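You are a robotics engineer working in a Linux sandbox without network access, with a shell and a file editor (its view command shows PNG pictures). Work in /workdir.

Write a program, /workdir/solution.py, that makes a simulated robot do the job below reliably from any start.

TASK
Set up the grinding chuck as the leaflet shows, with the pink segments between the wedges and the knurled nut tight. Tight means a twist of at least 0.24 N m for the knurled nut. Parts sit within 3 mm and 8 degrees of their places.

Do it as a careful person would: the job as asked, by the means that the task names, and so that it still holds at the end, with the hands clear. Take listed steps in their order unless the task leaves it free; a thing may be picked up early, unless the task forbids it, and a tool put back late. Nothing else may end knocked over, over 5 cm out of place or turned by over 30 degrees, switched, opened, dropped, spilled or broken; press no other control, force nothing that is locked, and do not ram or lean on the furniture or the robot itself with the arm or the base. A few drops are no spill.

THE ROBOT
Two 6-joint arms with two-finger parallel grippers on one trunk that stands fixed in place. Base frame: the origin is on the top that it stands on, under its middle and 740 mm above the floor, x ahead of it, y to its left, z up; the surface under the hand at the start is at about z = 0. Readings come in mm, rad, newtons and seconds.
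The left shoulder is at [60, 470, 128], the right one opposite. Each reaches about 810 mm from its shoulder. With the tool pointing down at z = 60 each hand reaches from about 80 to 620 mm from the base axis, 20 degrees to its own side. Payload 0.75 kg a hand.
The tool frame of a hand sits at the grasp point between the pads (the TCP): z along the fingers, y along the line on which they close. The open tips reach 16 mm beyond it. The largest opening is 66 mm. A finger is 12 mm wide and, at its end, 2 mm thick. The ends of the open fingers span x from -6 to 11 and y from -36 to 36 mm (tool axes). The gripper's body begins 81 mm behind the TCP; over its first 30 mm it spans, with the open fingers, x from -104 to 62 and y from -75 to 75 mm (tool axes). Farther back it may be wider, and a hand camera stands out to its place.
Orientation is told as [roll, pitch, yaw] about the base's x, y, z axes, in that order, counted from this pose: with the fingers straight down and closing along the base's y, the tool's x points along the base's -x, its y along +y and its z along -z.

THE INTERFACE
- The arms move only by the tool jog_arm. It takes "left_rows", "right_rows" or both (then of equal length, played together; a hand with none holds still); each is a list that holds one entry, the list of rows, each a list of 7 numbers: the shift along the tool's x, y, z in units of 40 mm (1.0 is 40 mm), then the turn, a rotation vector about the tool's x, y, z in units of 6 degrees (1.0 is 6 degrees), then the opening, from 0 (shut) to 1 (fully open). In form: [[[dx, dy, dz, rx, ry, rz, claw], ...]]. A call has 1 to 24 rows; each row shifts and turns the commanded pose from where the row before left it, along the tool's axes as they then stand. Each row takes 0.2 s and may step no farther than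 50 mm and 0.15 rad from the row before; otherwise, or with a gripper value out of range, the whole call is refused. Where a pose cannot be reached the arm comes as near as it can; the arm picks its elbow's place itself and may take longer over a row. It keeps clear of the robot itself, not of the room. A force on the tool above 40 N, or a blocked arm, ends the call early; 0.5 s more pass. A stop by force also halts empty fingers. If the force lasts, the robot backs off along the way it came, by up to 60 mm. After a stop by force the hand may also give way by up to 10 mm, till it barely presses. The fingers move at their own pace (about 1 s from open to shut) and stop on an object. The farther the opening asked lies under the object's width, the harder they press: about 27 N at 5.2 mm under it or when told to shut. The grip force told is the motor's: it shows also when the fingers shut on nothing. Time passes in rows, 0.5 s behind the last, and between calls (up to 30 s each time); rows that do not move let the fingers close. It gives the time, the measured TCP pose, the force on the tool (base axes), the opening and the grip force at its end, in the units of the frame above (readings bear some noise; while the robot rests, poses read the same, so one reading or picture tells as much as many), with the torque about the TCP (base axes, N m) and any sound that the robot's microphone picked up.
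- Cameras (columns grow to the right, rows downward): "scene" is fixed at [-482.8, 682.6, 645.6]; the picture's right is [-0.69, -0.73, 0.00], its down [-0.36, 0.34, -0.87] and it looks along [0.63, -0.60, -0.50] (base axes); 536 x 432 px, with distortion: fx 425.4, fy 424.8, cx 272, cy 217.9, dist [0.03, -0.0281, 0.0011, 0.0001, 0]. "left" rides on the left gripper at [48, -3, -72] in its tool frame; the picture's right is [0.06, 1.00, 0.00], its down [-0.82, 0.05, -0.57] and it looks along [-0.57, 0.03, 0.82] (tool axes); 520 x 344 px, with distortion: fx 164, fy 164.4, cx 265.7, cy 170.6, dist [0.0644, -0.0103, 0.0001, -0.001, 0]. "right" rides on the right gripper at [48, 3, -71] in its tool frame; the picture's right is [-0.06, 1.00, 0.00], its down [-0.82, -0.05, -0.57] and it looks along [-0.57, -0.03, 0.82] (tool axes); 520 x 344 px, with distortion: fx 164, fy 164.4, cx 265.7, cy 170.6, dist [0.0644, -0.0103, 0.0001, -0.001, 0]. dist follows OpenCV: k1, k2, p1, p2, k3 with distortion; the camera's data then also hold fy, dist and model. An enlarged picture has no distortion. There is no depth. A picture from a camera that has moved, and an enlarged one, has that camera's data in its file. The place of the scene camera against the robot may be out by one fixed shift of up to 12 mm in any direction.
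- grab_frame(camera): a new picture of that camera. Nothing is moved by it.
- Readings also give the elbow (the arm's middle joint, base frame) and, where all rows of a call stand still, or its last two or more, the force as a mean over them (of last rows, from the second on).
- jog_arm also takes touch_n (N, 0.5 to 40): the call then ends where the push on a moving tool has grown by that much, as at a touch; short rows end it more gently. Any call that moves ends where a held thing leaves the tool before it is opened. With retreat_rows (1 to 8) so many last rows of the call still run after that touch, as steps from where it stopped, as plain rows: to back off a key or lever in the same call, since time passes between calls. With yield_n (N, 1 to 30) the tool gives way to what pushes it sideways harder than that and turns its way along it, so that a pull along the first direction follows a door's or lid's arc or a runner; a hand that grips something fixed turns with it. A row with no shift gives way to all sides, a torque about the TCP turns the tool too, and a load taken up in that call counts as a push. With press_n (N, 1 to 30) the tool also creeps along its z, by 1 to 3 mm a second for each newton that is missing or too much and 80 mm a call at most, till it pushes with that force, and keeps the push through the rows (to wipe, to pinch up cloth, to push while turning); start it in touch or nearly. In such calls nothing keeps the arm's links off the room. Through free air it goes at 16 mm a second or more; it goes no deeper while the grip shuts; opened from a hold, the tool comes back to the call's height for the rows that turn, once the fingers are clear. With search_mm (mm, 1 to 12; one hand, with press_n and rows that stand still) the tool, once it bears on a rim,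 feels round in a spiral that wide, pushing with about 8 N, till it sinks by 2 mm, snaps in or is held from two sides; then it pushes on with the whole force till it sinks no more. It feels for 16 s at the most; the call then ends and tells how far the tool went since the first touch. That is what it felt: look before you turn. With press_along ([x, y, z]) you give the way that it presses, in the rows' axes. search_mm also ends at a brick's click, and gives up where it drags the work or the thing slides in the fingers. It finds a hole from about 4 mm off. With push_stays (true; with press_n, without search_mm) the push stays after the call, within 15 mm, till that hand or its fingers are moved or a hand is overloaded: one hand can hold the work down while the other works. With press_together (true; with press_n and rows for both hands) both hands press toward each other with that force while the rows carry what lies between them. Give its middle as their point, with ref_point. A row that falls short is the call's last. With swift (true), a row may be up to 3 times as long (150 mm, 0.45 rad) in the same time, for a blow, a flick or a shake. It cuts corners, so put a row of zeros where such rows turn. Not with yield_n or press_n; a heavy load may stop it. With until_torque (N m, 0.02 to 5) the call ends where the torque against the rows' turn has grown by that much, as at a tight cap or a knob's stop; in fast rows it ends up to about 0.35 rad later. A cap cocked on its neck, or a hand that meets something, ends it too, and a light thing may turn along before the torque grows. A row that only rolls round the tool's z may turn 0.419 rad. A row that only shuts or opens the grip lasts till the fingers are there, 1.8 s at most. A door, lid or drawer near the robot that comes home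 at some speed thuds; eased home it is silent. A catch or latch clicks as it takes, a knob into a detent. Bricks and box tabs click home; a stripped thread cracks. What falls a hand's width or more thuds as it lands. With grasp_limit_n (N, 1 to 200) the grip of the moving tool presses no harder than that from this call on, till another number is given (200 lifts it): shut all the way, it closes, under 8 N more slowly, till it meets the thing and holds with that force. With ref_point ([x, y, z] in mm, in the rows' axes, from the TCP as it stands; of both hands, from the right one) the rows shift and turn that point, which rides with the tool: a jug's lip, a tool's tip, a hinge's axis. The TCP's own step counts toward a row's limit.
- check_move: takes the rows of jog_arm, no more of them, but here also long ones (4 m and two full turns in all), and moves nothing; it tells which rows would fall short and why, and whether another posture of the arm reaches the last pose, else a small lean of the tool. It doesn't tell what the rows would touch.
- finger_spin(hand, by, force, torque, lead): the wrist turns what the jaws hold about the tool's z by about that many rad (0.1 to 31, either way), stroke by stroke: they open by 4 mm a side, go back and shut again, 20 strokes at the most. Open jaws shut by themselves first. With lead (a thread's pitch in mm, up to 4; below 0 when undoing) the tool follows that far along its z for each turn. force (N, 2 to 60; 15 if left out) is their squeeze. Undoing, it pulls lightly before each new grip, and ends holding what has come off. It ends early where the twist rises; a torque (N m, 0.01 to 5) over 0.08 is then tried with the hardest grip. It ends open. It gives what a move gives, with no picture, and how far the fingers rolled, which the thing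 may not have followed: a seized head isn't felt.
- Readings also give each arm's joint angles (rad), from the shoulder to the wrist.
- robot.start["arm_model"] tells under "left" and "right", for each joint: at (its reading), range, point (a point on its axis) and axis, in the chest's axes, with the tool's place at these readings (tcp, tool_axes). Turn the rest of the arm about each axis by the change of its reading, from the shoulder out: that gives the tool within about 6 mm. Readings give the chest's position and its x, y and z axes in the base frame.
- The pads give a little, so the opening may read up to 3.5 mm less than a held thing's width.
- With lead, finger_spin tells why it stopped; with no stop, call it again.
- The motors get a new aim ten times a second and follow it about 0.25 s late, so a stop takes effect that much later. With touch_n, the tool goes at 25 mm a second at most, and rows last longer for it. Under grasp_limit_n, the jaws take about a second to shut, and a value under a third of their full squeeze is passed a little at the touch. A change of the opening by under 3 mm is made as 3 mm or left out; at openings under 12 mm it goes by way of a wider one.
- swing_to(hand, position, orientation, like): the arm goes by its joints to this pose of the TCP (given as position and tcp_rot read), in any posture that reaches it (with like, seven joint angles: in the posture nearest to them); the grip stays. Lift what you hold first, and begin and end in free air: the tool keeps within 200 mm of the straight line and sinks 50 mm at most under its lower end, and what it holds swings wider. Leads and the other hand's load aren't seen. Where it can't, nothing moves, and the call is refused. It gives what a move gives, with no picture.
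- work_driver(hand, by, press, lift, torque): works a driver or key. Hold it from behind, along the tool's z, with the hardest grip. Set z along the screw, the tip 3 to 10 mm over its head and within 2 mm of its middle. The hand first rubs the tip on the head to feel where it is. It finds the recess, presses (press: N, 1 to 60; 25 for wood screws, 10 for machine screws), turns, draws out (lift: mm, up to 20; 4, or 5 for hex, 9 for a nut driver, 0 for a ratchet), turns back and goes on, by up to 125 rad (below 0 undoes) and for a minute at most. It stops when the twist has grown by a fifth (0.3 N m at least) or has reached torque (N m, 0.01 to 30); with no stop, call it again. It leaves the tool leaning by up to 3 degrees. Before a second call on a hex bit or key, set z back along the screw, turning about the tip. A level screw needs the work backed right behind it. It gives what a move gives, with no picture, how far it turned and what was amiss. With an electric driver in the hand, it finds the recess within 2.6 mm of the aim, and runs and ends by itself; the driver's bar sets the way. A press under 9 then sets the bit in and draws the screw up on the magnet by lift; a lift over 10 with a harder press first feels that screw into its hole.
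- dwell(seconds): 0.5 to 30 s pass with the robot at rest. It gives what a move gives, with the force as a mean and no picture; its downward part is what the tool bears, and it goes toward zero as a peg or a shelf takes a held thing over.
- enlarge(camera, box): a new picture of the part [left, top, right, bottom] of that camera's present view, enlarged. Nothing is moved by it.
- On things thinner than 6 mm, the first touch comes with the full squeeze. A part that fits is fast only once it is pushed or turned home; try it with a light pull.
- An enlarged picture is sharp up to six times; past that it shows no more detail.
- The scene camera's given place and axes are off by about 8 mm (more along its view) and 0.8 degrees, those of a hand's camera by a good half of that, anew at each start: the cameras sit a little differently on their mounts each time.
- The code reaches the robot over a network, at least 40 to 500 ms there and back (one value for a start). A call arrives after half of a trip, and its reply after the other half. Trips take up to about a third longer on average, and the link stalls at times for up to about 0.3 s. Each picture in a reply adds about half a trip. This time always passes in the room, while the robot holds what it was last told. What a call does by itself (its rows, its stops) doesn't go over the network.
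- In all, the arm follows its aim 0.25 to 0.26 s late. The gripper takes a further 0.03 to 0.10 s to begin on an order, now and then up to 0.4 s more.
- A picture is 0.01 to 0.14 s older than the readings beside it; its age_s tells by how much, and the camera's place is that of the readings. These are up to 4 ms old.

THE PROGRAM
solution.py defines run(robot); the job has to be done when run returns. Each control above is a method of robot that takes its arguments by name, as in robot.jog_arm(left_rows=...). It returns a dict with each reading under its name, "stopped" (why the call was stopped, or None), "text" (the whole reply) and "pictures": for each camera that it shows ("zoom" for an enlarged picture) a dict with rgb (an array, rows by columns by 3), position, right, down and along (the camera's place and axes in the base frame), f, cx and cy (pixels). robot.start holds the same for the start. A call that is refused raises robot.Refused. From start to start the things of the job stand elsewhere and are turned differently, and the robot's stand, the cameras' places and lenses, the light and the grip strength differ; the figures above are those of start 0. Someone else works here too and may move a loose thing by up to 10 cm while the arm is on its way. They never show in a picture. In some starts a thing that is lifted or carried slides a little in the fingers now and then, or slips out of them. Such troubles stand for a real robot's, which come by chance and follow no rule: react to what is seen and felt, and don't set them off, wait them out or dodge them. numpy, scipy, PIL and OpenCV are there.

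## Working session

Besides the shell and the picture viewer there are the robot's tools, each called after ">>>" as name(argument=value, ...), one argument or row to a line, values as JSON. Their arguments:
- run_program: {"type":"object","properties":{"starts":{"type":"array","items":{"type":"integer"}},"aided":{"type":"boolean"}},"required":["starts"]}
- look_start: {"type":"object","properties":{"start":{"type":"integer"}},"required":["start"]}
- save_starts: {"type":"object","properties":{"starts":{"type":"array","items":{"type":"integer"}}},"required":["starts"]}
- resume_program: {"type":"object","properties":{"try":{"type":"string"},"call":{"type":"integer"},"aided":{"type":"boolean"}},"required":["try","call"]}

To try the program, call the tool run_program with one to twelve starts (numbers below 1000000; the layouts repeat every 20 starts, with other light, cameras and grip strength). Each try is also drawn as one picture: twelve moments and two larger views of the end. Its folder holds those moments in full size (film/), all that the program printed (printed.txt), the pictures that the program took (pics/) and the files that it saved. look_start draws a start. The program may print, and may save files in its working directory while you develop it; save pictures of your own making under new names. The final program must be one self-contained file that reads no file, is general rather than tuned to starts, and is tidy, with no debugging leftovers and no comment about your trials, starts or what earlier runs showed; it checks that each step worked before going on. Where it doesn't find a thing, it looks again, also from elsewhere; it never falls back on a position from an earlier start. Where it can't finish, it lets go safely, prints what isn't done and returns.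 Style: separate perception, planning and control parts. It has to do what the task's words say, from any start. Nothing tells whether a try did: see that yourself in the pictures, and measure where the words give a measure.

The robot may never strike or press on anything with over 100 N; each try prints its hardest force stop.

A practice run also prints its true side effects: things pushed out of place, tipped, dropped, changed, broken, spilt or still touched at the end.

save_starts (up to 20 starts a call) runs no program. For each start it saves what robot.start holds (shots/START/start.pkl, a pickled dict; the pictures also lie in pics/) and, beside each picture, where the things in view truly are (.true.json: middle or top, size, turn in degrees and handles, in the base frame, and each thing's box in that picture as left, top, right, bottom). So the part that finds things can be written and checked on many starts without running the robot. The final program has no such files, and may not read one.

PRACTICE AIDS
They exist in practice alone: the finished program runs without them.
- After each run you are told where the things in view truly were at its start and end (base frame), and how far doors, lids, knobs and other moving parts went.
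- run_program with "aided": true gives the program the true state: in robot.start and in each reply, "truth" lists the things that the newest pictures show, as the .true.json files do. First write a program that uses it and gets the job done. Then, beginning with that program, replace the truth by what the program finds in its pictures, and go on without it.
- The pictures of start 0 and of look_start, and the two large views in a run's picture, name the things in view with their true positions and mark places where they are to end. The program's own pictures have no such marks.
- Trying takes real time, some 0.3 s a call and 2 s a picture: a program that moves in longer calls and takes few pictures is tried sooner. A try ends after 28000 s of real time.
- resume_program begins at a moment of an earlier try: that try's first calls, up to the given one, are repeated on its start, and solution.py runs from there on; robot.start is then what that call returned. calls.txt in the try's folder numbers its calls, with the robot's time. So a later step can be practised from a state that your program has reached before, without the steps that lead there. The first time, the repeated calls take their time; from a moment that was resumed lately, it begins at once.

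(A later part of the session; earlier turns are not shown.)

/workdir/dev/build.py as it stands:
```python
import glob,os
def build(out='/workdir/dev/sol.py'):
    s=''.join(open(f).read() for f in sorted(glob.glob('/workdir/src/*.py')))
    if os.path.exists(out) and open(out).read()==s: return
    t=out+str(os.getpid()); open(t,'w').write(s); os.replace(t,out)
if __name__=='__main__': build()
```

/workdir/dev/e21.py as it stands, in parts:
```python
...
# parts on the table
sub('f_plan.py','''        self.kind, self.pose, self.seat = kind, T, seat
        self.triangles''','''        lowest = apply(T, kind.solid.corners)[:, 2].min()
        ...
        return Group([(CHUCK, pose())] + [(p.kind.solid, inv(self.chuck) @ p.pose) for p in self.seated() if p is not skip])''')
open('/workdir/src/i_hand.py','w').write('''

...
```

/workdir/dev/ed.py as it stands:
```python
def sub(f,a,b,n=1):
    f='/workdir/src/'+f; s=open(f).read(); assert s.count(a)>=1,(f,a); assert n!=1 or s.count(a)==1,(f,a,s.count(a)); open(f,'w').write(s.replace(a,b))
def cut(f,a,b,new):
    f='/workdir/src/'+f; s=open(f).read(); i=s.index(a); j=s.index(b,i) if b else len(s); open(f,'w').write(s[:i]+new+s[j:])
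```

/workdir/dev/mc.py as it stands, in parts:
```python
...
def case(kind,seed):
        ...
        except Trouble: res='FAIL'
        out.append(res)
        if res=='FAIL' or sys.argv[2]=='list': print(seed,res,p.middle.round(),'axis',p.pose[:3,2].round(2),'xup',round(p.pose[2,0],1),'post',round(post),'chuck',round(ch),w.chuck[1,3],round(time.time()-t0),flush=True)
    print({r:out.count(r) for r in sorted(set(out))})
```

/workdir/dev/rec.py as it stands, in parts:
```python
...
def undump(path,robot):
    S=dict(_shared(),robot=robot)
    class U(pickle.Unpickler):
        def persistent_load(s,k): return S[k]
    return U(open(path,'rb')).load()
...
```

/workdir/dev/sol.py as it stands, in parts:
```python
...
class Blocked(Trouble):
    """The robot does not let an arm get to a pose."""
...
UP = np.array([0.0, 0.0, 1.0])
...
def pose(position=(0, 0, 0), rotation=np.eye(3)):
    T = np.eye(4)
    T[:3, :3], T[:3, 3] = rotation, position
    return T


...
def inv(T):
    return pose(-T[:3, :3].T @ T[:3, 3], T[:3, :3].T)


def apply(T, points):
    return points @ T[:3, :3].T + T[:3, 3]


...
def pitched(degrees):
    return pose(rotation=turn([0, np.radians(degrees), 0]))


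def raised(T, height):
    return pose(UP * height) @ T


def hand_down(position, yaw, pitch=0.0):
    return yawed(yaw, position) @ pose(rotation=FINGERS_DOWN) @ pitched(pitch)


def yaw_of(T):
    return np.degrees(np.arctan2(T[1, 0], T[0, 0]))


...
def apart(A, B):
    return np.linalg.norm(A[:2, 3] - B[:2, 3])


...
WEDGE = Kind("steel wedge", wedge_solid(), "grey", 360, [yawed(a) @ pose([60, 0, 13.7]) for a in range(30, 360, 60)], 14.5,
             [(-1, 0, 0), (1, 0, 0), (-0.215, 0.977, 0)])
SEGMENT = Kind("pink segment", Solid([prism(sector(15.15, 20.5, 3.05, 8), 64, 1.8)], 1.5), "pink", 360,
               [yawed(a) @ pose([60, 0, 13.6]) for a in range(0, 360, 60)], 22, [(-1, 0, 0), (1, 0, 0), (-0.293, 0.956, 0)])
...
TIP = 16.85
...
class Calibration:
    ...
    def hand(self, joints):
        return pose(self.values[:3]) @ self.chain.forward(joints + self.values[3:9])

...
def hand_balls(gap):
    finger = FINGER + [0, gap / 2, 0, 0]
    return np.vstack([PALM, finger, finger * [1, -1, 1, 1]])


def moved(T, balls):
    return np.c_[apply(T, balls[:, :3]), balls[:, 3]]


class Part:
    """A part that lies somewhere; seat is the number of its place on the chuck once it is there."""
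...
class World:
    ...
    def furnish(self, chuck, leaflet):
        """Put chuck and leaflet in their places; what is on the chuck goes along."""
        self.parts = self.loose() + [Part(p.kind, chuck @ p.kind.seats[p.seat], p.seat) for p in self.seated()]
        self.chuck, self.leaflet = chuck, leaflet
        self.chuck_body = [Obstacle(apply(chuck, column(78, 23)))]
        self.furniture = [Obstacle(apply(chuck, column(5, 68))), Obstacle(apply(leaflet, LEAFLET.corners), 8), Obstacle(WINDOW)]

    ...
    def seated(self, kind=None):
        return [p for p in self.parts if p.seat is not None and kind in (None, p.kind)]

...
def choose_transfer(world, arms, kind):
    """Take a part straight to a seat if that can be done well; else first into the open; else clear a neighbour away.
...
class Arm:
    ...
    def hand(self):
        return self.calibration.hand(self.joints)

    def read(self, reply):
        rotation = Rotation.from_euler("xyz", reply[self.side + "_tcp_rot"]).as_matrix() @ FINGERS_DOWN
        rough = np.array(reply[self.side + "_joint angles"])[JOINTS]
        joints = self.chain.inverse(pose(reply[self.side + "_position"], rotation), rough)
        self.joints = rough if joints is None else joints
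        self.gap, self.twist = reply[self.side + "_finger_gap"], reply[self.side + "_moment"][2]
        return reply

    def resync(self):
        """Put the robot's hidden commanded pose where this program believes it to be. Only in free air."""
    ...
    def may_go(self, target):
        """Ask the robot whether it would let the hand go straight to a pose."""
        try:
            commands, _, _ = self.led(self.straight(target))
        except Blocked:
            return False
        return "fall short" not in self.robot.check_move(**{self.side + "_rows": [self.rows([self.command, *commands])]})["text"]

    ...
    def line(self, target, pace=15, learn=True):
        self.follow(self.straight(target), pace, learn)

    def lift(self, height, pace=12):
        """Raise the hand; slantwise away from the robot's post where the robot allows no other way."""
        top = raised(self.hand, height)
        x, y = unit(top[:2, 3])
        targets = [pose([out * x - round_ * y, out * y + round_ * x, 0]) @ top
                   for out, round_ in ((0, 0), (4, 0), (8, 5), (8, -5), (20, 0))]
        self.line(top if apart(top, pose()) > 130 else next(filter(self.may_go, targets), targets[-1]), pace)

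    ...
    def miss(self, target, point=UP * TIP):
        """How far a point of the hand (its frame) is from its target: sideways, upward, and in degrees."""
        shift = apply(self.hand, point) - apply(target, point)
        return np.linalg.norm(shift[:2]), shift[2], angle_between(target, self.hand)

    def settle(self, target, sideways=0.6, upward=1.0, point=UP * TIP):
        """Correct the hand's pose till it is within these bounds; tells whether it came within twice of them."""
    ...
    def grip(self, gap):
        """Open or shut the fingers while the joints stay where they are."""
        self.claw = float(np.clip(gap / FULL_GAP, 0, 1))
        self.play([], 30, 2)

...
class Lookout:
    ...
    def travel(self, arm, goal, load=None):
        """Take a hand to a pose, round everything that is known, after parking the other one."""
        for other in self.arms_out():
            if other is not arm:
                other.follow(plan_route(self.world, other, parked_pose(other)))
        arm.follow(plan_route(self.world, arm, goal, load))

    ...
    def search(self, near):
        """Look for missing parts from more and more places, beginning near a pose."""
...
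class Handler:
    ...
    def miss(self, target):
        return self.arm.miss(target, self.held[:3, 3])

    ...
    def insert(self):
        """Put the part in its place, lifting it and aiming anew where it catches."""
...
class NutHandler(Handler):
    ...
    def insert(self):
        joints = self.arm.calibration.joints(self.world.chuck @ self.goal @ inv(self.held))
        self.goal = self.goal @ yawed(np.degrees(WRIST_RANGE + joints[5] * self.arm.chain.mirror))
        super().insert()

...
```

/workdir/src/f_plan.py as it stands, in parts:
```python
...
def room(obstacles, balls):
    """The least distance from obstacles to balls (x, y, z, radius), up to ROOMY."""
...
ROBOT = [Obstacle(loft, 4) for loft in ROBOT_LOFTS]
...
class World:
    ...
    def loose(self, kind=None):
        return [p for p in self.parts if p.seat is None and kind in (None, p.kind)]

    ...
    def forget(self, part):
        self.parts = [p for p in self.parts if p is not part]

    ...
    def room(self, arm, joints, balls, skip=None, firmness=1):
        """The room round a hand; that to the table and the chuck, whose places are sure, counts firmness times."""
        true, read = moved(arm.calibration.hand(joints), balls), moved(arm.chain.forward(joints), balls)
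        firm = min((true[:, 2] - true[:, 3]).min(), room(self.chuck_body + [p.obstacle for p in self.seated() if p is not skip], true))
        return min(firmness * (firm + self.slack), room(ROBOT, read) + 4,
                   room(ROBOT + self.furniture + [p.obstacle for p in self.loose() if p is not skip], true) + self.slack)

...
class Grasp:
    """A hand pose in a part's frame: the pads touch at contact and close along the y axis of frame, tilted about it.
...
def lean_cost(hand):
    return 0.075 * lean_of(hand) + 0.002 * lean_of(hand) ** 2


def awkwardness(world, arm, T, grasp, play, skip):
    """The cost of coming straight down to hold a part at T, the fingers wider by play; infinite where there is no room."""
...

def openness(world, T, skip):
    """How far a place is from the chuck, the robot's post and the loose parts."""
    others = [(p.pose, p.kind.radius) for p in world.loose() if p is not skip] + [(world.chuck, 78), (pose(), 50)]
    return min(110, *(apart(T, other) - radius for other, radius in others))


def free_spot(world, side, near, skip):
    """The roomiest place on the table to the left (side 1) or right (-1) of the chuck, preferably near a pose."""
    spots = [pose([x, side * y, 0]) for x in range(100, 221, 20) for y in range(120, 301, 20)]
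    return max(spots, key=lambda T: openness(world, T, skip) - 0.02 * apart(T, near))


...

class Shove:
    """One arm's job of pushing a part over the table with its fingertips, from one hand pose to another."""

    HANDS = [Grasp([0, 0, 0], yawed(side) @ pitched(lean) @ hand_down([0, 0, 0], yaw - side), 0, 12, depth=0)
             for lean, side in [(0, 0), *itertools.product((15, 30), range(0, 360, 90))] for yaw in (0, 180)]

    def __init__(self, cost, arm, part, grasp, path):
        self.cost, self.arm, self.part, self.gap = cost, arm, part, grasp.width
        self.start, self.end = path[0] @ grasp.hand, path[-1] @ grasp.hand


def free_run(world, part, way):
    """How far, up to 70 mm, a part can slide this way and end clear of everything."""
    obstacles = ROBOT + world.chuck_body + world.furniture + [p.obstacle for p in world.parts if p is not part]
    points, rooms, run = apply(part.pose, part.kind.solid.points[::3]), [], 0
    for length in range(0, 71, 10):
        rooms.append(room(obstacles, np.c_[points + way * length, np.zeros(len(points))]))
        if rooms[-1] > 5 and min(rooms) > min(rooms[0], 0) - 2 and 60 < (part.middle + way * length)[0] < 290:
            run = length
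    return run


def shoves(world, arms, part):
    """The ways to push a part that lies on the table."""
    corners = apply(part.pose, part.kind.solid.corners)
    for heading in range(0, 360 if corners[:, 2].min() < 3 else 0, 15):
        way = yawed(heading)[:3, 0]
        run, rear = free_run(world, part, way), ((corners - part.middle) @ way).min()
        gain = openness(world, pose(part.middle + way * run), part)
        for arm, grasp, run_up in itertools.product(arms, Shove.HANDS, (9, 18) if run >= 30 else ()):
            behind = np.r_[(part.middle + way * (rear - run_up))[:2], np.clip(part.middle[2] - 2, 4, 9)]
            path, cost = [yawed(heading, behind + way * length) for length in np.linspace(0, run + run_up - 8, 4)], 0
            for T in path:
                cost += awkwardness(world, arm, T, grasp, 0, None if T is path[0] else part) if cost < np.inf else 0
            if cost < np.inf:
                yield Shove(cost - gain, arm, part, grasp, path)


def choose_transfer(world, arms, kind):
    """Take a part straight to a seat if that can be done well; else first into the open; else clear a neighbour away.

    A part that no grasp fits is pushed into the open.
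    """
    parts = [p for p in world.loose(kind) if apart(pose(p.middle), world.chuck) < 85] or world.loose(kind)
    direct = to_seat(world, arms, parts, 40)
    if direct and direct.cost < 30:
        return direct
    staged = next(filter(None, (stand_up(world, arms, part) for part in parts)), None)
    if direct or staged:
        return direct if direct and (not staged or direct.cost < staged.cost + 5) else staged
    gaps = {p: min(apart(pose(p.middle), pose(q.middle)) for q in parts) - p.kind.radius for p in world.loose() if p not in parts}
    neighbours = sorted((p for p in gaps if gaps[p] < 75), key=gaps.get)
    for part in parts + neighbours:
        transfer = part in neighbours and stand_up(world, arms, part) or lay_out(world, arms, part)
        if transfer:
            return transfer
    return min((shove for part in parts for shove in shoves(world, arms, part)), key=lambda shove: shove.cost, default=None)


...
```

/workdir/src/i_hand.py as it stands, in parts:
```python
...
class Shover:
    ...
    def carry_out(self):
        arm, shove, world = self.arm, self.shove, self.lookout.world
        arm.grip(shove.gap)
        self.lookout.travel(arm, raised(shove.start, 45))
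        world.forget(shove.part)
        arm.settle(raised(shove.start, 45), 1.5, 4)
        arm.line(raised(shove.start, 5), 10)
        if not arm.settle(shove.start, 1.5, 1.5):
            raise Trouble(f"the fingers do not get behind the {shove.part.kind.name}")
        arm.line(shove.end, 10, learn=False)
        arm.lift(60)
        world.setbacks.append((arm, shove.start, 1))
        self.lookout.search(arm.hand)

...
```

```bash
cd /workdir/dev; python3 - <<'E'
from ed import *
cut('f_plan.py','class Shove:','def choose_transfer','''class Shove:
    """One arm's job of pushing a part over the table with its fingertips, from one hand pose to another."""

    HANDS = [Grasp([0, 0, 0], yawed(side) @ pitched(lean) @ hand_down([0, 0, 0], yaw - side), 0, gap, cost, depth=0)
             for lean, side in [(0, 0), *itertools.product((15, 30, 45, 60), range(0, 360, 90))]
             for yaw, gap, cost in ((0, 12, 0), (180, 12, 0), (90, 0, 8), (-90, 0, 8))]

    def __init__(self, cost, arm, part, grasp, path):
        self.cost, self.arm, self.part, self.gap = cost, arm, part, grasp.width
        self.start, self.end = path[0] @ grasp.hand, path[-1] @ grasp.hand


def free_runs(obstacles, part, way):
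    """The lengths, of a few, by which a part can slide this way without getting deeper into anything."""
    points = apply(part.pose, part.kind.solid.points[::3])
    rooms = [room(obstacles, np.c_[points + way * length, np.zeros(len(points))]) for length in range(0, 71, 10)]
    return [run for run in (20, 40, 70)
            if min(rooms[:run // 10 + 1]) > min(rooms[0], 0) - 2 and 15 < (part.middle + way * run)[0] < max(290, part.middle[0])]


def pushing_paths(world, part):
    """The lines on which fingertips may push a part towards the open, with a cost that is the lower the more room it gains."""
    obstacles = ROBOT + world.chuck_body + world.furniture + [p.obstacle for p in world.parts if p is not part]
    middle = np.r_[part.middle[:2], np.clip(part.middle[2] - 2, 4, 9)]
    for frame in (yawed(heading, middle) for heading in range(0, 360, 15)):
        x, y, _ = apply(inv(frame) @ part.pose, part.kind.solid.points).T
        for run, aside, run_up in itertools.product(free_runs(obstacles, part, frame[:3, 0]), (0, -0.5, 0.5), (9, 18)):
            gain = openness(world, frame @ pose([run, 0, 0]), part) - openness(world, frame, part)
            rear = x[np.abs(y - aside * y.max()) < 9].min()
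            path = [frame @ pose([rear + length, aside * y.max(), 0]) for length in np.linspace(-run_up, run - 8, 4)]
            if gain > 4 and room(obstacles, np.array([[*T[:3, 3], 2] for T in path])) > 0:
                yield 30 * abs(aside) - gain, path


def cheapest_shove(world, arms, parts):
    """The best way to push any of these parts that lies on the table; None if there is none."""
    options = [(cost + grasp.cost + 4 * lean_cost(grasp.hand), cost + grasp.cost, part, grasp, path)
               for part in parts if apply(part.pose, part.kind.solid.corners)[:, 2].min() < 3
               for cost, path in pushing_paths(world, part) for grasp in Shove.HANDS]
    best = None
    for (bound, cost, part, grasp, path), arm in itertools.product(sorted(options, key=lambda option: option[0]), arms):
        if best and bound > best.cost - 20:
            break
        for T in path:
            cost += awkwardness(world, arm, T, grasp, 0, None if T is path[0] else part) if cost < np.inf else 0
        if cost < (best.cost if best else np.inf):
            best = Shove(cost, arm, part, grasp, path)
    return best


''')
sub('f_plan.py','''    return min((shove for part in parts for shove in shoves(world, arms, part)), key=lambda shove: shove.cost, default=None)''','''    return cheapest_shove(world, arms, parts)''')
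E
python3 - <<'E'
s=open('/workdir/dev/mc.py').read()
s=s.replace("        out.append(res)\n","        out.append(res)\n        if res[0]=='S' and sys.argv[2]=='list': print('   ',t.arm.side,apply(t.start,UP*TIP).round(),apply(t.end,UP*TIP).round(),'z',t.start[:3,2].round(2),'gap',t.gap,'cost',round(t.cost))\n")
open('/workdir/dev/mc.py','w').write(s)
E
pkill -f mc.py; python3 build.py;  (OMP_NUM_THREADS=1 timeout 560 python3 mc.py se list 26 42 52 54 > /tmp/mc_b.txt 2>&1; OMP_NUM_THREADS=1 timeout 300 python3 mc.py we list 79 >> /tmp/mc_b.txt 2>&1 ) & sleep 2; OMP_NUM_THREADS=1 timeout 280 python3 mc.py se list 0 1;  OMP_NUM_THREADS=1 timeout 280 python3 mc.py we list 0 51; cat /tmp/mc_b.txt
```

```text
    left [ 8. 65. 10.] [26. 55. 10.] z [-0.25 -0.43 -0.87] gap 0 cost 32
0 S0 [49. 45. 11.] axis [-0.59  0.81  0.  ] xup 1.0 post -1 chuck 10 0.0 33
    right [66. -2.  8.] [ 47. -71.   8.] z [-0.25  0.07 -0.97] gap 0 cost 36
1 S1.5 [ 69. -48.  11.] axis [-0.6  0.8  0. ] xup 1.0 post 1 chuck 7 0.0 86
{'S0': 1, 'S1.5': 1}
    left [73.  2.  8.] [ 55. -67.   8.] z [-0.25  0.07 -0.97] gap 0 cost 20
0 S1.5 [ 72. -23.  11.] axis [0.6 0.8 0. ] xup 1.0 post 12 chuck 1 0.0 87
    right [68. -5.  8.] [ 68. -76.   8.] z [-0.26  0.   -0.97] gap 0 cost -1
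51 S1.5 [ 64. -31.  11.] axis [ 0.61 -0.79  0.  ] xup 1.0 post 9 chuck 10 0.0 78
{'S1.5': 2}
    left [84. 41.  9.] [ 64. 119.   9.] z [ 0.07 -0.25 -0.97] gap 0 cost 7
26 S3 [57. 67. 18.] axis [-0.95 -0.32 -0.  ] xup 0.3 post 8 chuck 20 0.0 174
    right [-57. -49.   9.] [ -7. -99.   9.] z [ 0.35  0.35 -0.87] gap 12 cost 0
42 S0 [-13. -69.  11.] axis [ 0.98 -0.21  0.  ] xup 1.0 post 3 chuck 77 0.0 20
```

```bash
cd /workdir/dev; cat /tmp/mc_b.txt; pkill -f mc.py; cat > /tmp/prof.py <<'E'
import sys; sys.path.insert(0,'/workdir/dev'); sys.argv=['x']
from mc import *
import cProfile,pstats
w,_,_=case(SEGMENT,1)
cProfile.run('choose_transfer(w,arms,SEGMENT)','/tmp/p.out'); pstats.Stats('/tmp/p.out').sort_stats('cumtime').print_stats(16)
E
OMP_NUM_THREADS=1 timeout 500 python3 /tmp/prof.py | tail -22 | cut -c1-150; cat ../src/e_kin.py | sed -n 1,75p
```

```text
    left [84. 41.  9.] [ 64. 119.   9.] z [ 0.07 -0.25 -0.97] gap 0 cost 7
26 S3 [57. 67. 18.] axis [-0.95 -0.32 -0.  ] xup 0.3 post 8 chuck 20 0.0 174
    right [-57. -49.   9.] [ -7. -99.   9.] z [ 0.35  0.35 -0.87] gap 12 cost 0
42 S0 [-13. -69.  11.] axis [ 0.98 -0.21  0.  ] xup 1.0 post 3 chuck 77 0.0 20
   Ordered by: cumulative time
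   List reduced from 189 to 16 due to restriction <16>

   ncalls  tottime  percall  cumtime  percall filename:lineno(function)
        1    0.000    0.000   63.827   63.827 {built-in method builtins.exec}
        1    0.000    0.000   63.827   63.827 <string>:1(<module>)
        1    0.000    0.000   63.827   63.827 /workdir/dev/sol.py:1206(choose_transfer)
    19762    0.238    0.000   60.678    0.003 /workdir/dev/sol.py:1063(awkwardness)
        1    0.063    0.063   39.746   39.746 /workdir/dev/sol.py:1190(cheapest_shove)
    13118    0.104    0.000   33.359    0.003 /workdir/dev/sol.py:826(joints)
    13118    1.130    0.000   30.706    0.002 /workdir/dev/sol.py:779(inverse)
     8912    0.543    0.000   28.327    0.003 /workdir/dev/sol.py:793(posture)
    11001    0.197    0.000   25.711    0.002 /workdir/dev/sol.py:995(room)
      229    0.512    0.002   23.864    0.104 /workdir/dev/sol.py:1087(cheapest_transfer)
        2    0.000    0.000   23.513   11.756 {built-in method builtins.next}
     28/4    0.004    0.000   23.513    5.878 /workdir/dev/sol.py:1130(to_table)
        1    0.000    0.000   21.886   21.886 /workdir/dev/sol.py:1142(lay_out)
        4    0.000    0.000   21.886    5.471 /workdir/dev/sol.py:1145(<genexpr>)
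       25    0.001    0.000   21.419    0.857 /workdir/dev/sol.py:1138(stand_up)
    33291    8.307    0.000   21.263    0.001 /workdir/dev/sol.py:884(room)




# ---------------------------------------------------------------- kinematics and calibration

JOINTS = [0, 1, 3, 4, 5, 6]


class Chain:
    """An arm's kinematics as its motors read them."""

    def __init__(self, start, side):
        model, chest = start["arm_model"][side], np.round(start["chest position"])
        self.rest, self.limits = np.array(model["at"])[JOINTS], np.array(model["range"])[JOINTS]
        self.pivots, self.axes = np.array(model["point"])[JOINTS] + chest, unit(np.array(model["axis"])[JOINTS])
        self.mirror = np.sign(self.axes[0, 2])
        self.tool = pose(model["tcp"] + chest, squared(np.array(model["tool_axes"]).T))

    def links(self, joints):
        R, p, pivots, axes = np.eye(3), np.zeros(3), [], []
        for pivot, axis, angle in zip(self.pivots, self.axes, joints - self.rest):
            pivots.append(R @ pivot + p)
            axes.append(R @ axis)
            R = R @ turn(axis * angle)
            p = pivots[-1] - R @ pivot
        return pose(p, R) @ self.tool, np.array(pivots), np.array(axes)

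    def forward(self, joints):
        return self.links(joints)[0]

    def jacobian(self, joints):
        T, pivots, axes = self.links(joints)
        return T, np.vstack([np.cross(axes, T[:3, 3] - pivots).T, axes.T])

    def inverse(self, target, joints):
        """Joint angles for a tool pose, found from a posture near it; None if there are none."""
        for _ in range(40):
            T, J = self.jacobian(joints)
            error = untwist(inv(T) @ target).reshape(2, 3) @ T[:3, :3].T
            step = np.linalg.lstsq(J, error.ravel(), rcond=None)[0]
            joints = joints + step * min(1, 0.4 / max(np.abs(step).max(), 1e-9))
            if np.abs(step).max() < 1e-5:
                return joints
        return None

    def allows(self, joints, margin=0.08):
        return joints is not None and (joints > self.limits[:, 0] + margin).all() and (joints < self.limits[:, 1] - margin).all()

    def posture(self, target):
        """Elbow-up joint angles for a tool pose, with the wrist roll inside its range."""
        wrist = apply(target, np.array([0, 0, -200.0])) - self.pivots[1]
        upper, fore = (complex(np.hypot(*d[:2]) * np.sign(d[0]), d[2]) for d in np.diff(self.pivots[[1, 2, 4]], axis=0))
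        span = complex(np.hypot(*wrist[:2]), wrist[2])
        rise = np.arccos(np.clip((abs(upper) ** 2 + abs(span) ** 2 - abs(fore) ** 2) / (2 * abs(upper * span)), -1, 1))
        elbow = abs(upper) * np.exp(1j * (np.angle(span) + rise))
        lean, bend = self.rest[1:3] + np.angle([upper / elbow, fore / upper * elbow / (span - elbow)])
        guess = np.array([self.mirror * np.arctan2(wrist[1], wrist[0]), lean, bend, 0, np.pi - lean - bend, 0])
        offset = inv(self.forward(guess)) @ target
        guess[5] = self.mirror * np.arctan2(offset[1, 0], offset[0, 0])
        joints = self.inverse(target, guess)
        if joints is not None:
            joints[5] = (joints[5] + np.pi) % (2 * np.pi) - np.pi
        return joints


class Calibration:
    """Where an arm's hand and camera truly are: a shifted base, joint offsets and a shifted camera."""

    SIGMA = np.r_[[2.0] * 3, 0.015, 0.01, 0.008, 0.045, 0.03, 0.045, [6.0] * 3, [0.012] * 3]

    def __init__(self, chain, nominal_mount):
        self.chain, self.nominal_mount, self.values = chain, nominal_mount, np.zeros(15)
        self.chuck_sights, self.finger_sights = [], []

    @property
    def mount(self):
```

```bash
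cd /workdir/dev; python3 - <<'E'
from ed import *
cut('f_plan.py','def openness(','def free_spot','''def clearances(world, T, skip):
    """How far a place is from the two nearest of the chuck, the robot's post and the loose parts."""
    others = [(p.pose, p.kind.radius) for p in world.loose() if p is not skip] + [(world.chuck, 78), (pose(), 50)]
    return np.minimum(110, sorted(apart(T, other) - radius for other, radius in others)[:2])


''')
sub('f_plan.py','''key=lambda T: openness(world, T, skip) - 0.02''','''key=lambda T: clearances(world, T, skip)[0] - 0.02''')
sub('f_plan.py','''            gain = openness(world, frame @ pose([run, 0, 0]), part) - openness(world, frame, part)
''','''            gain = (clearances(world, frame @ pose([run, 0, 0]), part) - clearances(world, frame, part)) @ [0.7, 0.5]
''')
sub('i_hand.py','''        world.forget(shove.part)
        arm.settle(raised(shove.start, 45), 1.5, 4)
''','''        arm.settle(raised(shove.start, 45), 1.5, 4)
        if not arm.may_go(shove.start):
            raise Blocked(f"the hand would meet the robot at the {shove.part.kind.name}")
        world.forget(shove.part)
''')
E
grep -n openness ../src/*; python3 build.py;  (OMP_NUM_THREADS=1 timeout 560 python3 mc.py se list 26 52 54 > /tmp/mc_b.txt 2>&1 ) & sleep 2; OMP_NUM_THREADS=1 timeout 280 python3 mc.py se list 0 1 42;  OMP_NUM_THREADS=1 timeout 280 python3 mc.py we list 79; wait; cat /tmp/mc_b.txt
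```

```text
0 FAIL [49. 45. 11.] axis [-0.59  0.81  0.  ] xup 1.0 post -1 chuck 10 0.0 137
    right [66. -2.  8.] [ 47. -71.   8.] z [-0.25  0.07 -0.97] gap 0 cost 24
1 S1.5 [ 69. -48.  11.] axis [-0.6  0.8  0. ] xup 1.0 post 1 chuck 7 0.0 91
    right [-54. -41.   7.] [ -18. -103.    7.] z [ 0.43  0.25 -0.87] gap 0 cost 18
42 S0 [-13. -69.  11.] axis [ 0.98 -0.21  0.  ] xup 1.0 post 3 chuck 77 0.0 19
{'FAIL': 1, 'S0': 1, 'S1.5': 1}
    left [ 70. -24.   7.] [88. 45.  7.] z [-0.25  0.07 -0.97] gap 0 cost -1
79 S0 [73.  2. 10.] axis [0.8 0.6 0. ] xup -1.0 post 10 chuck 10 -50.0 44
{'S0': 1}
    left [ 5. 64.  7.] [83. 85.  7.] z [ 0.13 -0.48 -0.87] gap 0 cost 47
26 S0 [57. 67. 18.] axis [-0.95 -0.32 -0.  ] xup 0.3 post 8 chuck 20 0.0 78
    right [106. -63.   7.] [ 66. -73.   7.] z [-0.18  0.68 -0.71] gap 0 cost 43
52 S0 [ 62. -63.  18.] axis [ 0.89  0.45 -0.  ] xup 0.3 post 22 chuck 10 0.0 101
54 T0 [82. 65. 11.] axis [0.52 0.85 0.  ] xup 1.0 post 22 chuck 6 0.0 1
{'S0': 2, 'T0': 1}
```

```bash
cd /workdir/dev; cat > /tmp/dbg.py <<'E'
import sys; sys.path.insert(0,'/workdir/dev'); sys.argv=['x']
from mc import *
w,_,_=case(SEGMENT,0); p=w.parts[-1]; print([q.seat for q in w.seated(SEGMENT)])
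P=list(pushing_paths(w,p)); print(len(P))
for c,path in P:
    best=[]
    for g in Shove.HANDS:
        b=hand_balls(g.width); r=[]
        for T in path:
            m=moved(T@g.hand,b); r.append([room(ROBOT,m),room(w.chuck_body+[q.obstacle for q in w.seated()],m),room([p.obstacle],m) if T is path[0] else 10,(m[:,2]-m[:,3]).min()])
        r=np.min(r,0); best.append((r.min(),r.round(0),g.hand[:3,2].round(1),g.width))
    print(round(c),round(yaw_of(path[0])),path[0][:2,3].round(),path[-1][:2,3].round(),*max(best,key=lambda e:e[0])[1:])
E
OMP_NUM_THREADS=1 timeout 500 python3 /tmp/dbg.py
```

```text
[np.int64(5), np.int64(3), np.int64(2), np.int64(4), np.int64(1)]
26
0 90 [66.  2.] [66. 23.] [-5. -1. -4.  8.] [-0.5  0.  -0.9] 0
0 90 [66. -7.] [66. 23.] [-6. -0. -6.  7.] [-0.7  0.  -0.7] 0
-17 90 [66.  2.] [66. 43.] [-5. -1. -4.  8.] [-0.5  0.  -0.9] 0
-17 90 [66. -7.] [66. 43.] [-6. -0. -6.  7.] [-0.7  0.  -0.7] 0
-45 90 [66.  2.] [66. 73.] [-5. -1. -4.  8.] [-0.5  0.  -0.9] 0
-45 90 [66. -7.] [66. 73.] [-6. -0. -6.  7.] [-0.7  0.  -0.7] 0
-14 105 [61.  1.] [55. 22.] [-11.  -9.   8.   7.] [ 0.7 -0.  -0.7] 0
-14 105 [63. -7.] [55. 22.] [-11.  -9.  10.   7.] [ 0.7 -0.  -0.7] 0
1 105 [74.  9.] [69. 30.] [-7. -3. -4.  8.] [-0.5  0.  -0.9] 0
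1 105 [76.  1.] [69. 30.] [-6. -1. -6.  7.] [-0.7  0.  -0.7] 0
-31 105 [61.  1.] [50. 41.] [-12.  10.  -7.   7.] [-0.7  0.  -0.7] 0
-31 105 [63. -7.] [50. 41.] [ -1. -14.  10.   7.] [ 0.   0.3 -1. ] 0
-16 105 [74.  9.] [63. 49.] [-7. -3. -4.  8.] [-0.5  0.  -0.9] 0
-16 105 [76.  1.] [63. 49.] [-6. -1. -6.  7.] [-0.7  0.  -0.7] 0
-61 105 [61.  1.] [42. 70.] [-12.  10.  -7.   7.] [-0.7  0.  -0.7] 0
-61 105 [63. -7.] [42. 70.] [ -1. -14.  10.   7.] [ 0.   0.3 -1. ] 0
-46 105 [74.  9.] [56. 78.] [-7. -3. -4.  8.] [-0.5  0.  -0.9] 0
-46 105 [76.  1.] [56. 78.] [-6. -1. -6.  7.] [-0.7  0.  -0.7] 0
-13 120 [70.  9.] [60. 27.] [-13.  10. -13. -13.] [-0.9  0.  -0.5] 0
-13 120 [75.  1.] [60. 27.] [  5. -15.  10.   5.] [ 0.   0.5 -0.9] 12
2 120 [80. 16.] [69. 34.] [-7.  5. -9.  7.] [-0.7  0.  -0.7] 0
2 120 [84.  8.] [69. 34.] [-7. -1. -6.  7.] [-0.7  0.  -0.7] 0
-29 120 [70.  9.] [50. 44.] [-13.  10. -13. -13.] [-0.9  0.  -0.5] 0
-29 120 [75.  1.] [50. 44.] [ -7. -15.  10.   7.] [ 0.   0.3 -1. ] 12
-14 120 [80. 16.] [59. 51.] [-7.  5. -9.  7.] [-0.7  0.  -0.7] 0
-14 120 [84.  8.] [59. 51.] [-7. -1. -6.  7.] [-0.7  0.  -0.7] 0
```

```bash
cd /workdir; cat dev/stub.py; cat > solution.py <<'E'
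import sys; sys.path.insert(0,'/workdir/dev')
import tr
def run(robot):
    tr.run(robot,limit=85)
E
tail -5 runs/049_start20405/calls.txt
```

```text
import sys; sys.path.insert(0,'/workdir/dev')
import tr
def run(robot): tr.run(robot)
648 1109.2 s jog_arm
649 1109.3 s enlarge
650 1144.8 s jog_arm
651 1146.2 s jog_arm
652 1148.2 s jog_arm
```

>>> run_program(
  starts=[20405],
  aided=true,
)

```text
start 20405: the program ran to its end; ended at 185 s after 86 calls; force stops 0; side effects: none; picture: runs/050_start20405/film.png
truly, at the start (base frame, mm): steel wedge middle [39.0, -145.0, 11.0], turned -11.0 degrees; grinding segment middle [-3.0, 112.0, 32.0], turned 26.0 degrees; steel wedge middle [61.0, -210.0, 11.0], turned 19.0 degrees; grinding segment middle [167.0, 268.0, 32.0], turned 11.0 degrees; steel wedge middle [-23.0, -192.0, 11.0], turned -2.0 degrees; grinding segment middle [-3.0, 227.0, 32.0], turned -20.0 degrees; steel wedge middle [154.0, -112.0, 11.0], turned -15.0 degrees; grinding segment middle [81.0, 122.0, 32.0], turned -46.0 degrees; steel wedge middle [122.0, -222.0, 11.0], turned -14.0 degrees; grinding segment middle [76.0, 237.0, 32.0], turned -84.0 degrees; grinding segment middle [17.0, 292.0, 32.0], turned -157.0 degrees; star clamp middle [295.0, 320.0, 8.0], turned 116.0 degrees; thick washer middle [11.0, -253.0, 4.0], turned 117.0 degrees; knurled nut middle [213.0, -241.0, 8.0], turned -71.0 degrees; leaflet middle [378.0, -114.0, 133.0], turned -87.0 degrees
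truly, at the end (base frame, mm): steel wedge middle [39.0, -145.0, 11.0], turned -11.0 degrees; grinding segment middle [-3.0, 112.0, 32.0], turned 26.0 degrees; steel wedge middle [61.0, -210.0, 11.0], turned 19.0 degrees; grinding segment middle [167.0, 268.0, 32.0], turned 11.0 degrees; steel wedge middle [-23.0, -192.0, 11.0], turned -2.0 degrees; grinding segment middle [-3.0, 227.0, 32.0], turned -20.0 degrees; steel wedge middle [154.0, -112.0, 11.0], turned -15.0 degrees; grinding segment middle [81.0, 122.0, 32.0], turned -46.0 degrees; steel wedge middle [122.0, -222.0, 11.0], turned -14.0 degrees; grinding segment middle [76.0, 237.0, 32.0], turned -84.0 degrees; steel wedge middle [152.0, -341.0, 11.0], turned -6.0 degrees; grinding segment middle [17.0, 292.0, 32.0], turned -157.0 degrees; star clamp middle [295.0, 320.0, 8.0], turned 116.0 degrees; thick washer middle [11.0, -253.0, 4.0], turned 117.0 degrees; knurled nut middle [213.0, -241.0, 8.0], turned -71.0 degrees; chuck body middle [165.0, 0.0, 34.0], turned -90.0 degrees
cut off by harness
```

```bash
cd /workdir; cat > dev/s405.py <<'E'
import tr, rec, sol, glob
from sol import *
def state(r):
    h=rec.undump(sorted(glob.glob('/workdir/runs/050_start20405/state_[0-9]*.pkl'))[0],r); L=h.lookout; w=L.world; w.slack=0; r.reply=r.start
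    w.furnish(w.chuck,w.leaflet)
    for a in L.arms:
        a.read(r.start); a.claw=min(1,a.gap/sol.FULL_GAP); a.resync()
    w.parts=[p for p in w.parts if p.kind not in(WEDGE,SEGMENT)]+[Part(k,w.chuck@k.seats[i],i) for k in(WEDGE,SEGMENT) for i in range(6)]
    w.forget(min(w.seated(SEGMENT),key=lambda p:np.linalg.norm(p.middle[:2]-[195,-52])))
    return L
E
cat > solution.py <<'E'
import sys; sys.path.insert(0,'/workdir/dev')
import tr, rec, sol, s405
from sol import *
def run(robot):
    def job(r):
        L=s405.state(r); w=L.world; L.search(pose([49,45,0])); p=w.loose(SEGMENT)[0]; print(p.middle,p.pose[:3,2])
        a=L.arms[1]; top=apply(p.pose,SEGMENT.solid.corners)[:,2].max()
        seg=lambda:[(t['centre'],t['yaw']) for t in r.truth if 'segm' in t['name'] and t['centre'][2]<30]
        for press,gap in((4,0),(9,0),(14,0)):
            at=p.middle+p.pose[:3,2]*np.sign(p.pose[1,2])*15+[5,4,0]; at[2]=top
            c,g=min(((awkwardness(w,a,pose(at),g,0,p),g) for g in Shove.HANDS if g.width==gap),key=lambda e:e[0]); H=pose(at)@g.hand
            print('cost',c,H[:3,2]); a.grip(gap); L.travel(a,raised(H,45)); a.settle(raised(H,45),1.5,4); a.line(raised(H,5),10); a.settle(raised(H,3),1.5,1.5)
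            print(r.reply['left_contact_force'],seg()); a.line(raised(H,-press),8,learn=False); print(r.reply['left_contact_force'],a.miss(H),seg())
            for k in range(1,5):
                a.line(pose([0,12*k,-press])@H,8,learn=False); print(k,r.reply['left_contact_force'],apply(a.hand,UP*TIP),seg())
            a.lift(60); w.forget(p); L.search(a.hand); p=w.loose(SEGMENT)[0]; print('now',p.middle,seg())
    tr.run(robot,job,limit=400)
E
```

```text
(no output)
```

>>> resume_program(
  try="049_start20405",
  call=652,
  aided=true,
)

```text
start 20405: the program ran to its end; ended at 1148 s after 0 calls; force stops 0; side effects: none; picture: runs/051_start20405/film.png
truly, at the start (base frame, mm): steel wedge middle [39.0, -145.0, 11.0], turned -11.0 degrees; grinding segment middle [-3.0, 112.0, 32.0], turned 26.0 degrees; steel wedge middle [61.0, -210.0, 11.0], turned 19.0 degrees; grinding segment middle [167.0, 268.0, 32.0], turned 11.0 degrees; steel wedge middle [-23.0, -192.0, 11.0], turned -2.0 degrees; grinding segment middle [-3.0, 227.0, 32.0], turned -20.0 degrees; steel wedge middle [154.0, -112.0, 11.0], turned -15.0 degrees; grinding segment middle [81.0, 122.0, 32.0], turned -46.0 degrees; steel wedge middle [122.0, -222.0, 11.0], turned -14.0 degrees; grinding segment middle [76.0, 237.0, 32.0], turned -84.0 degrees; grinding segment middle [17.0, 292.0, 32.0], turned -157.0 degrees; star clamp middle [295.0, 320.0, 8.0], turned 116.0 degrees; thick washer middle [11.0, -253.0, 4.0], turned 117.0 degrees; knurled nut middle [213.0, -241.0, 8.0], turned -71.0 degrees; leaflet middle [378.0, -114.0, 133.0], turned -87.0 degrees
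truly, at the end (base frame, mm): steel wedge middle [165.0, 60.0, 25.0], turned 91.0 degrees; grinding segment middle [49.0, 45.0, 10.0], turned -126.0 degrees; steel wedge middle [216.0, 30.0, 25.0], turned 30.0 degrees; grinding segment middle [196.0, 52.0, 46.0], turned 60.0 degrees; steel wedge middle [165.0, -60.0, 25.0], turned -90.0 degrees; grinding segment middle [136.0, 52.0, 46.0], turned 120.0 degrees; steel wedge middle [113.0, -30.0, 25.0], turned -150.0 degrees; grinding segment middle [224.0, 0.0, 46.0], turned 0.0 degrees; steel wedge middle [113.0, 30.0, 25.0], turned 150.0 degrees; grinding segment middle [135.0, -51.0, 46.0], turned -120.0 degrees; steel wedge middle [217.0, -30.0, 25.0], turned -30.0 degrees; grinding segment middle [105.0, 0.0, 46.0], turned 179.0 degrees; star clamp middle [295.0, 320.0, 8.0], turned 116.0 degrees; thick washer middle [11.0, -253.0, 4.0], turned 117.0 degrees; knurled nut middle [213.0, -241.0, 8.0], turned -71.0 degrees; leaflet middle [378.0, -114.0, 133.0], turned -87.0 degrees
Traceback (most recent call last):
  File "/workdir/dev/tr.py", line 84, in run
    try: (job or sol.run)(r)
         ~~~~~~~~~~~~~~~~^^^
  File "solution.py", line 6, in job
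    L=s405.state(r); w=L.world; L.search(pose([49,45,0])); p=w.loose(SEGMENT)[0]; print(p.middle,p.pose[:3,2])
  File "/workdir/dev/s405.py", line 4, in state
    h=rec.undump(sorted(glob.glob('/workdir/runs/050_start20405/state_[0-9]*.pkl'))[0],r); L=h.lookout; w=L.world; w.slack=0; r.reply=r.start
                 ~~~~~~~~~~~~~~~~~~~~~~~~~~~~~~~~~~~~~~~~~~~~~~~~~~~~~~~~~~~~~~~~~~^^^
IndexError: list index out of range
```

```bash
cd /workdir; ls runs/050_start20405; cat runs/050_start20405/trace.txt | cut -c1-200; sed -i "s#h=rec.undump(sorted.*; w=L.world#L=rec.undump('/workdir/runs/050_start20405/state_end.pkl',r); w=L.world#" dev/s405.py; cat dev/s405.py | sed -n 4p
```

```text
calls.txt
film
film.png
log.pkl
pics
printed.txt
sol_used.txt
solution.py
state_end.pkl
survey.pkl
trace.txt
77  take_in - + wed(155,-341)
77  take_in - + wed(64,-210) nut(215,-240) wed(-19,-193) was(14,-254) wed(126,-222)
77  take_in - + wed(43,-146)
77  take_in - + cla(295,321) seg(18,292)
77  take_in - + seg(168,268) seg(77,237) seg(-1,227)
77  take_in - + seg(83,122) seg(-1,112)
77 chuck [166.8   0.1   0.    0.    0.    0.1] leaflet [ 285.  -118.6    0.    -0.    -0.     3.2] 14 wed(155,-341) nut(215,-240) wed(64,-210) wed(126,-222) wed(-19,-193) was(14,-254) wed(43,-146) seg
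77  search ['steel wedge']
86 end t 185 cpu 58
    L=rec.undump('/workdir/runs/050_start20405/state_end.pkl',r); w=L.world; w.slack=0; r.reply=r.start
```

>>> resume_program(
  try="049_start20405",
  call=652,
  aided=true,
)

```text
start 20405: the program ran to its end; ended at 1341 s after 86 calls; force stops 0; side effects: none; picture: runs/052_start20405/film.png
truly, at the start (base frame, mm): steel wedge middle [39.0, -145.0, 11.0], turned -11.0 degrees; grinding segment middle [-3.0, 112.0, 32.0], turned 26.0 degrees; steel wedge middle [61.0, -210.0, 11.0], turned 19.0 degrees; grinding segment middle [167.0, 268.0, 32.0], turned 11.0 degrees; steel wedge middle [-23.0, -192.0, 11.0], turned -2.0 degrees; grinding segment middle [-3.0, 227.0, 32.0], turned -20.0 degrees; steel wedge middle [154.0, -112.0, 11.0], turned -15.0 degrees; grinding segment middle [81.0, 122.0, 32.0], turned -46.0 degrees; steel wedge middle [122.0, -222.0, 11.0], turned -14.0 degrees; grinding segment middle [76.0, 237.0, 32.0], turned -84.0 degrees; grinding segment middle [17.0, 292.0, 32.0], turned -157.0 degrees; star clamp middle [295.0, 320.0, 8.0], turned 116.0 degrees; thick washer middle [11.0, -253.0, 4.0], turned 117.0 degrees; knurled nut middle [213.0, -241.0, 8.0], turned -71.0 degrees; leaflet middle [378.0, -114.0, 133.0], turned -87.0 degrees
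truly, at the end (base frame, mm): steel wedge middle [165.0, 60.0, 25.0], turned 91.0 degrees; grinding segment middle [47.0, 116.0, 10.0], turned 59.0 degrees; steel wedge middle [216.0, 30.0, 25.0], turned 30.0 degrees; grinding segment middle [196.0, 52.0, 46.0], turned 60.0 degrees; steel wedge middle [165.0, -60.0, 25.0], turned -90.0 degrees; grinding segment middle [136.0, 52.0, 46.0], turned 120.0 degrees; steel wedge middle [113.0, -30.0, 25.0], turned -150.0 degrees; grinding segment middle [224.0, 0.0, 46.0], turned 0.0 degrees; steel wedge middle [113.0, 30.0, 25.0], turned 150.0 degrees; grinding segment middle [135.0, -51.0, 46.0], turned -120.0 degrees; steel wedge middle [217.0, -30.0, 25.0], turned -30.0 degrees; grinding segment middle [105.0, 0.0, 46.0], turned 179.0 degrees; star clamp middle [295.0, 320.0, 8.0], turned 116.0 degrees; thick washer middle [11.0, -253.0, 4.0], turned 117.0 degrees; knurled nut middle [213.0, -241.0, 8.0], turned -71.0 degrees; chuck body middle [165.0, 0.0, 34.0], turned -90.0 degrees
[51.1 44.4 10.7] [ 0.6 -0.8 -0. ]
cost 4.051989950765421 [-0.  -0.5 -0.9]
[0.0, -2.4, 6.5] [([49.0, 45.0, 10.0], -126.0)]
[0.1, 2.2, 13.9] (np.float64(1.3431470025499792), np.float64(0.10457731550836513), np.float64(0.6425506284026973)) [([49.0, 44.0, 10.0], 66.0)]
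1 [0.8, -13.2, -0.3] [46.8 66.7 22.8] [([49.0, 50.0, 10.0], 65.0)]
2 [1.8, -12.5, -0.7] [47.5 79.3 21.4] [([49.0, 54.0, 10.0], 64.0)]
3 [-0.2, -13.3, -4.5] [47.3 93.2 17.7] [([49.0, 55.0, 10.0], -142.0)]
4 [0.7, -13.6, -3.8] [ 46.9 105.1  18.2] [([49.0, 55.0, 10.0], -142.0)]
now [50.2 54.5 10.7] [([49.0, 55.0, 10.0], -142.0)]
cost 1.6853687414277343 [-0.  -0.3 -1. ]
[-0.6, -3.3, 6.2] [([49.0, 55.0, 10.0], -142.0)]
[-0.5, 0.1, 20.8] (np.float64(2.5706430923830292), np.float64(-1.426985648584985), np.float64(0.6947027547148753)) [([49.0, 53.0, 10.0], 76.0)]
1 [-2.3, -15.8, 7.3] [46.8 71.7 20.6] [([49.0, 59.0, 10.0], 61.0)]
2 [0.6, -15.8, 6.6] [46.7 83.1 20.6] [([49.0, 69.0, 10.0], 62.0)]
3 [1.1, -15.7, 6.9] [46.7 95.4 20.6] [([48.0, 80.0, 10.0], 61.0)]
4 [1.1, -13.0, 7.1] [ 47.  108.3  19.6] [([48.0, 85.0, 15.0], 91.0)]
now [49.5 84.5 10.6] [([48.0, 85.0, 10.0], -104.0)]
cost 9.033735989549303e-05 [ 0.  0. -1.]
[0.8, -3.4, 5.6] [([48.0, 85.0, 10.0], -104.0)]
[1.2, 1.4, 30.1] (np.float64(1.6473794871109124), np.float64(-2.9465749106387733), np.float64(0.7694538285631086)) [([48.0, 84.0, 10.0], -160.0)]
1 [0.3, -13.8, 9.6] [ 46.3 100.1  18.3] [([48.0, 86.0, 10.0], 66.0)]
2 [0.2, -17.7, 9.2] [ 45.9 112.6  18.1] [([48.0, 97.0, 10.0], 62.0)]
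3 [1.2, -17.1, 10.7] [ 45.9 123.7  18.1] [([47.0, 107.0, 10.0], 60.0)]
4 [0.5, -16.7, 11.6] [ 45.2 135.3  17.9] [([47.0, 116.0, 10.0], 60.0)]
now [ 48.  115.6  10.9] [([47.0, 116.0, 10.0], 59.0)]
```

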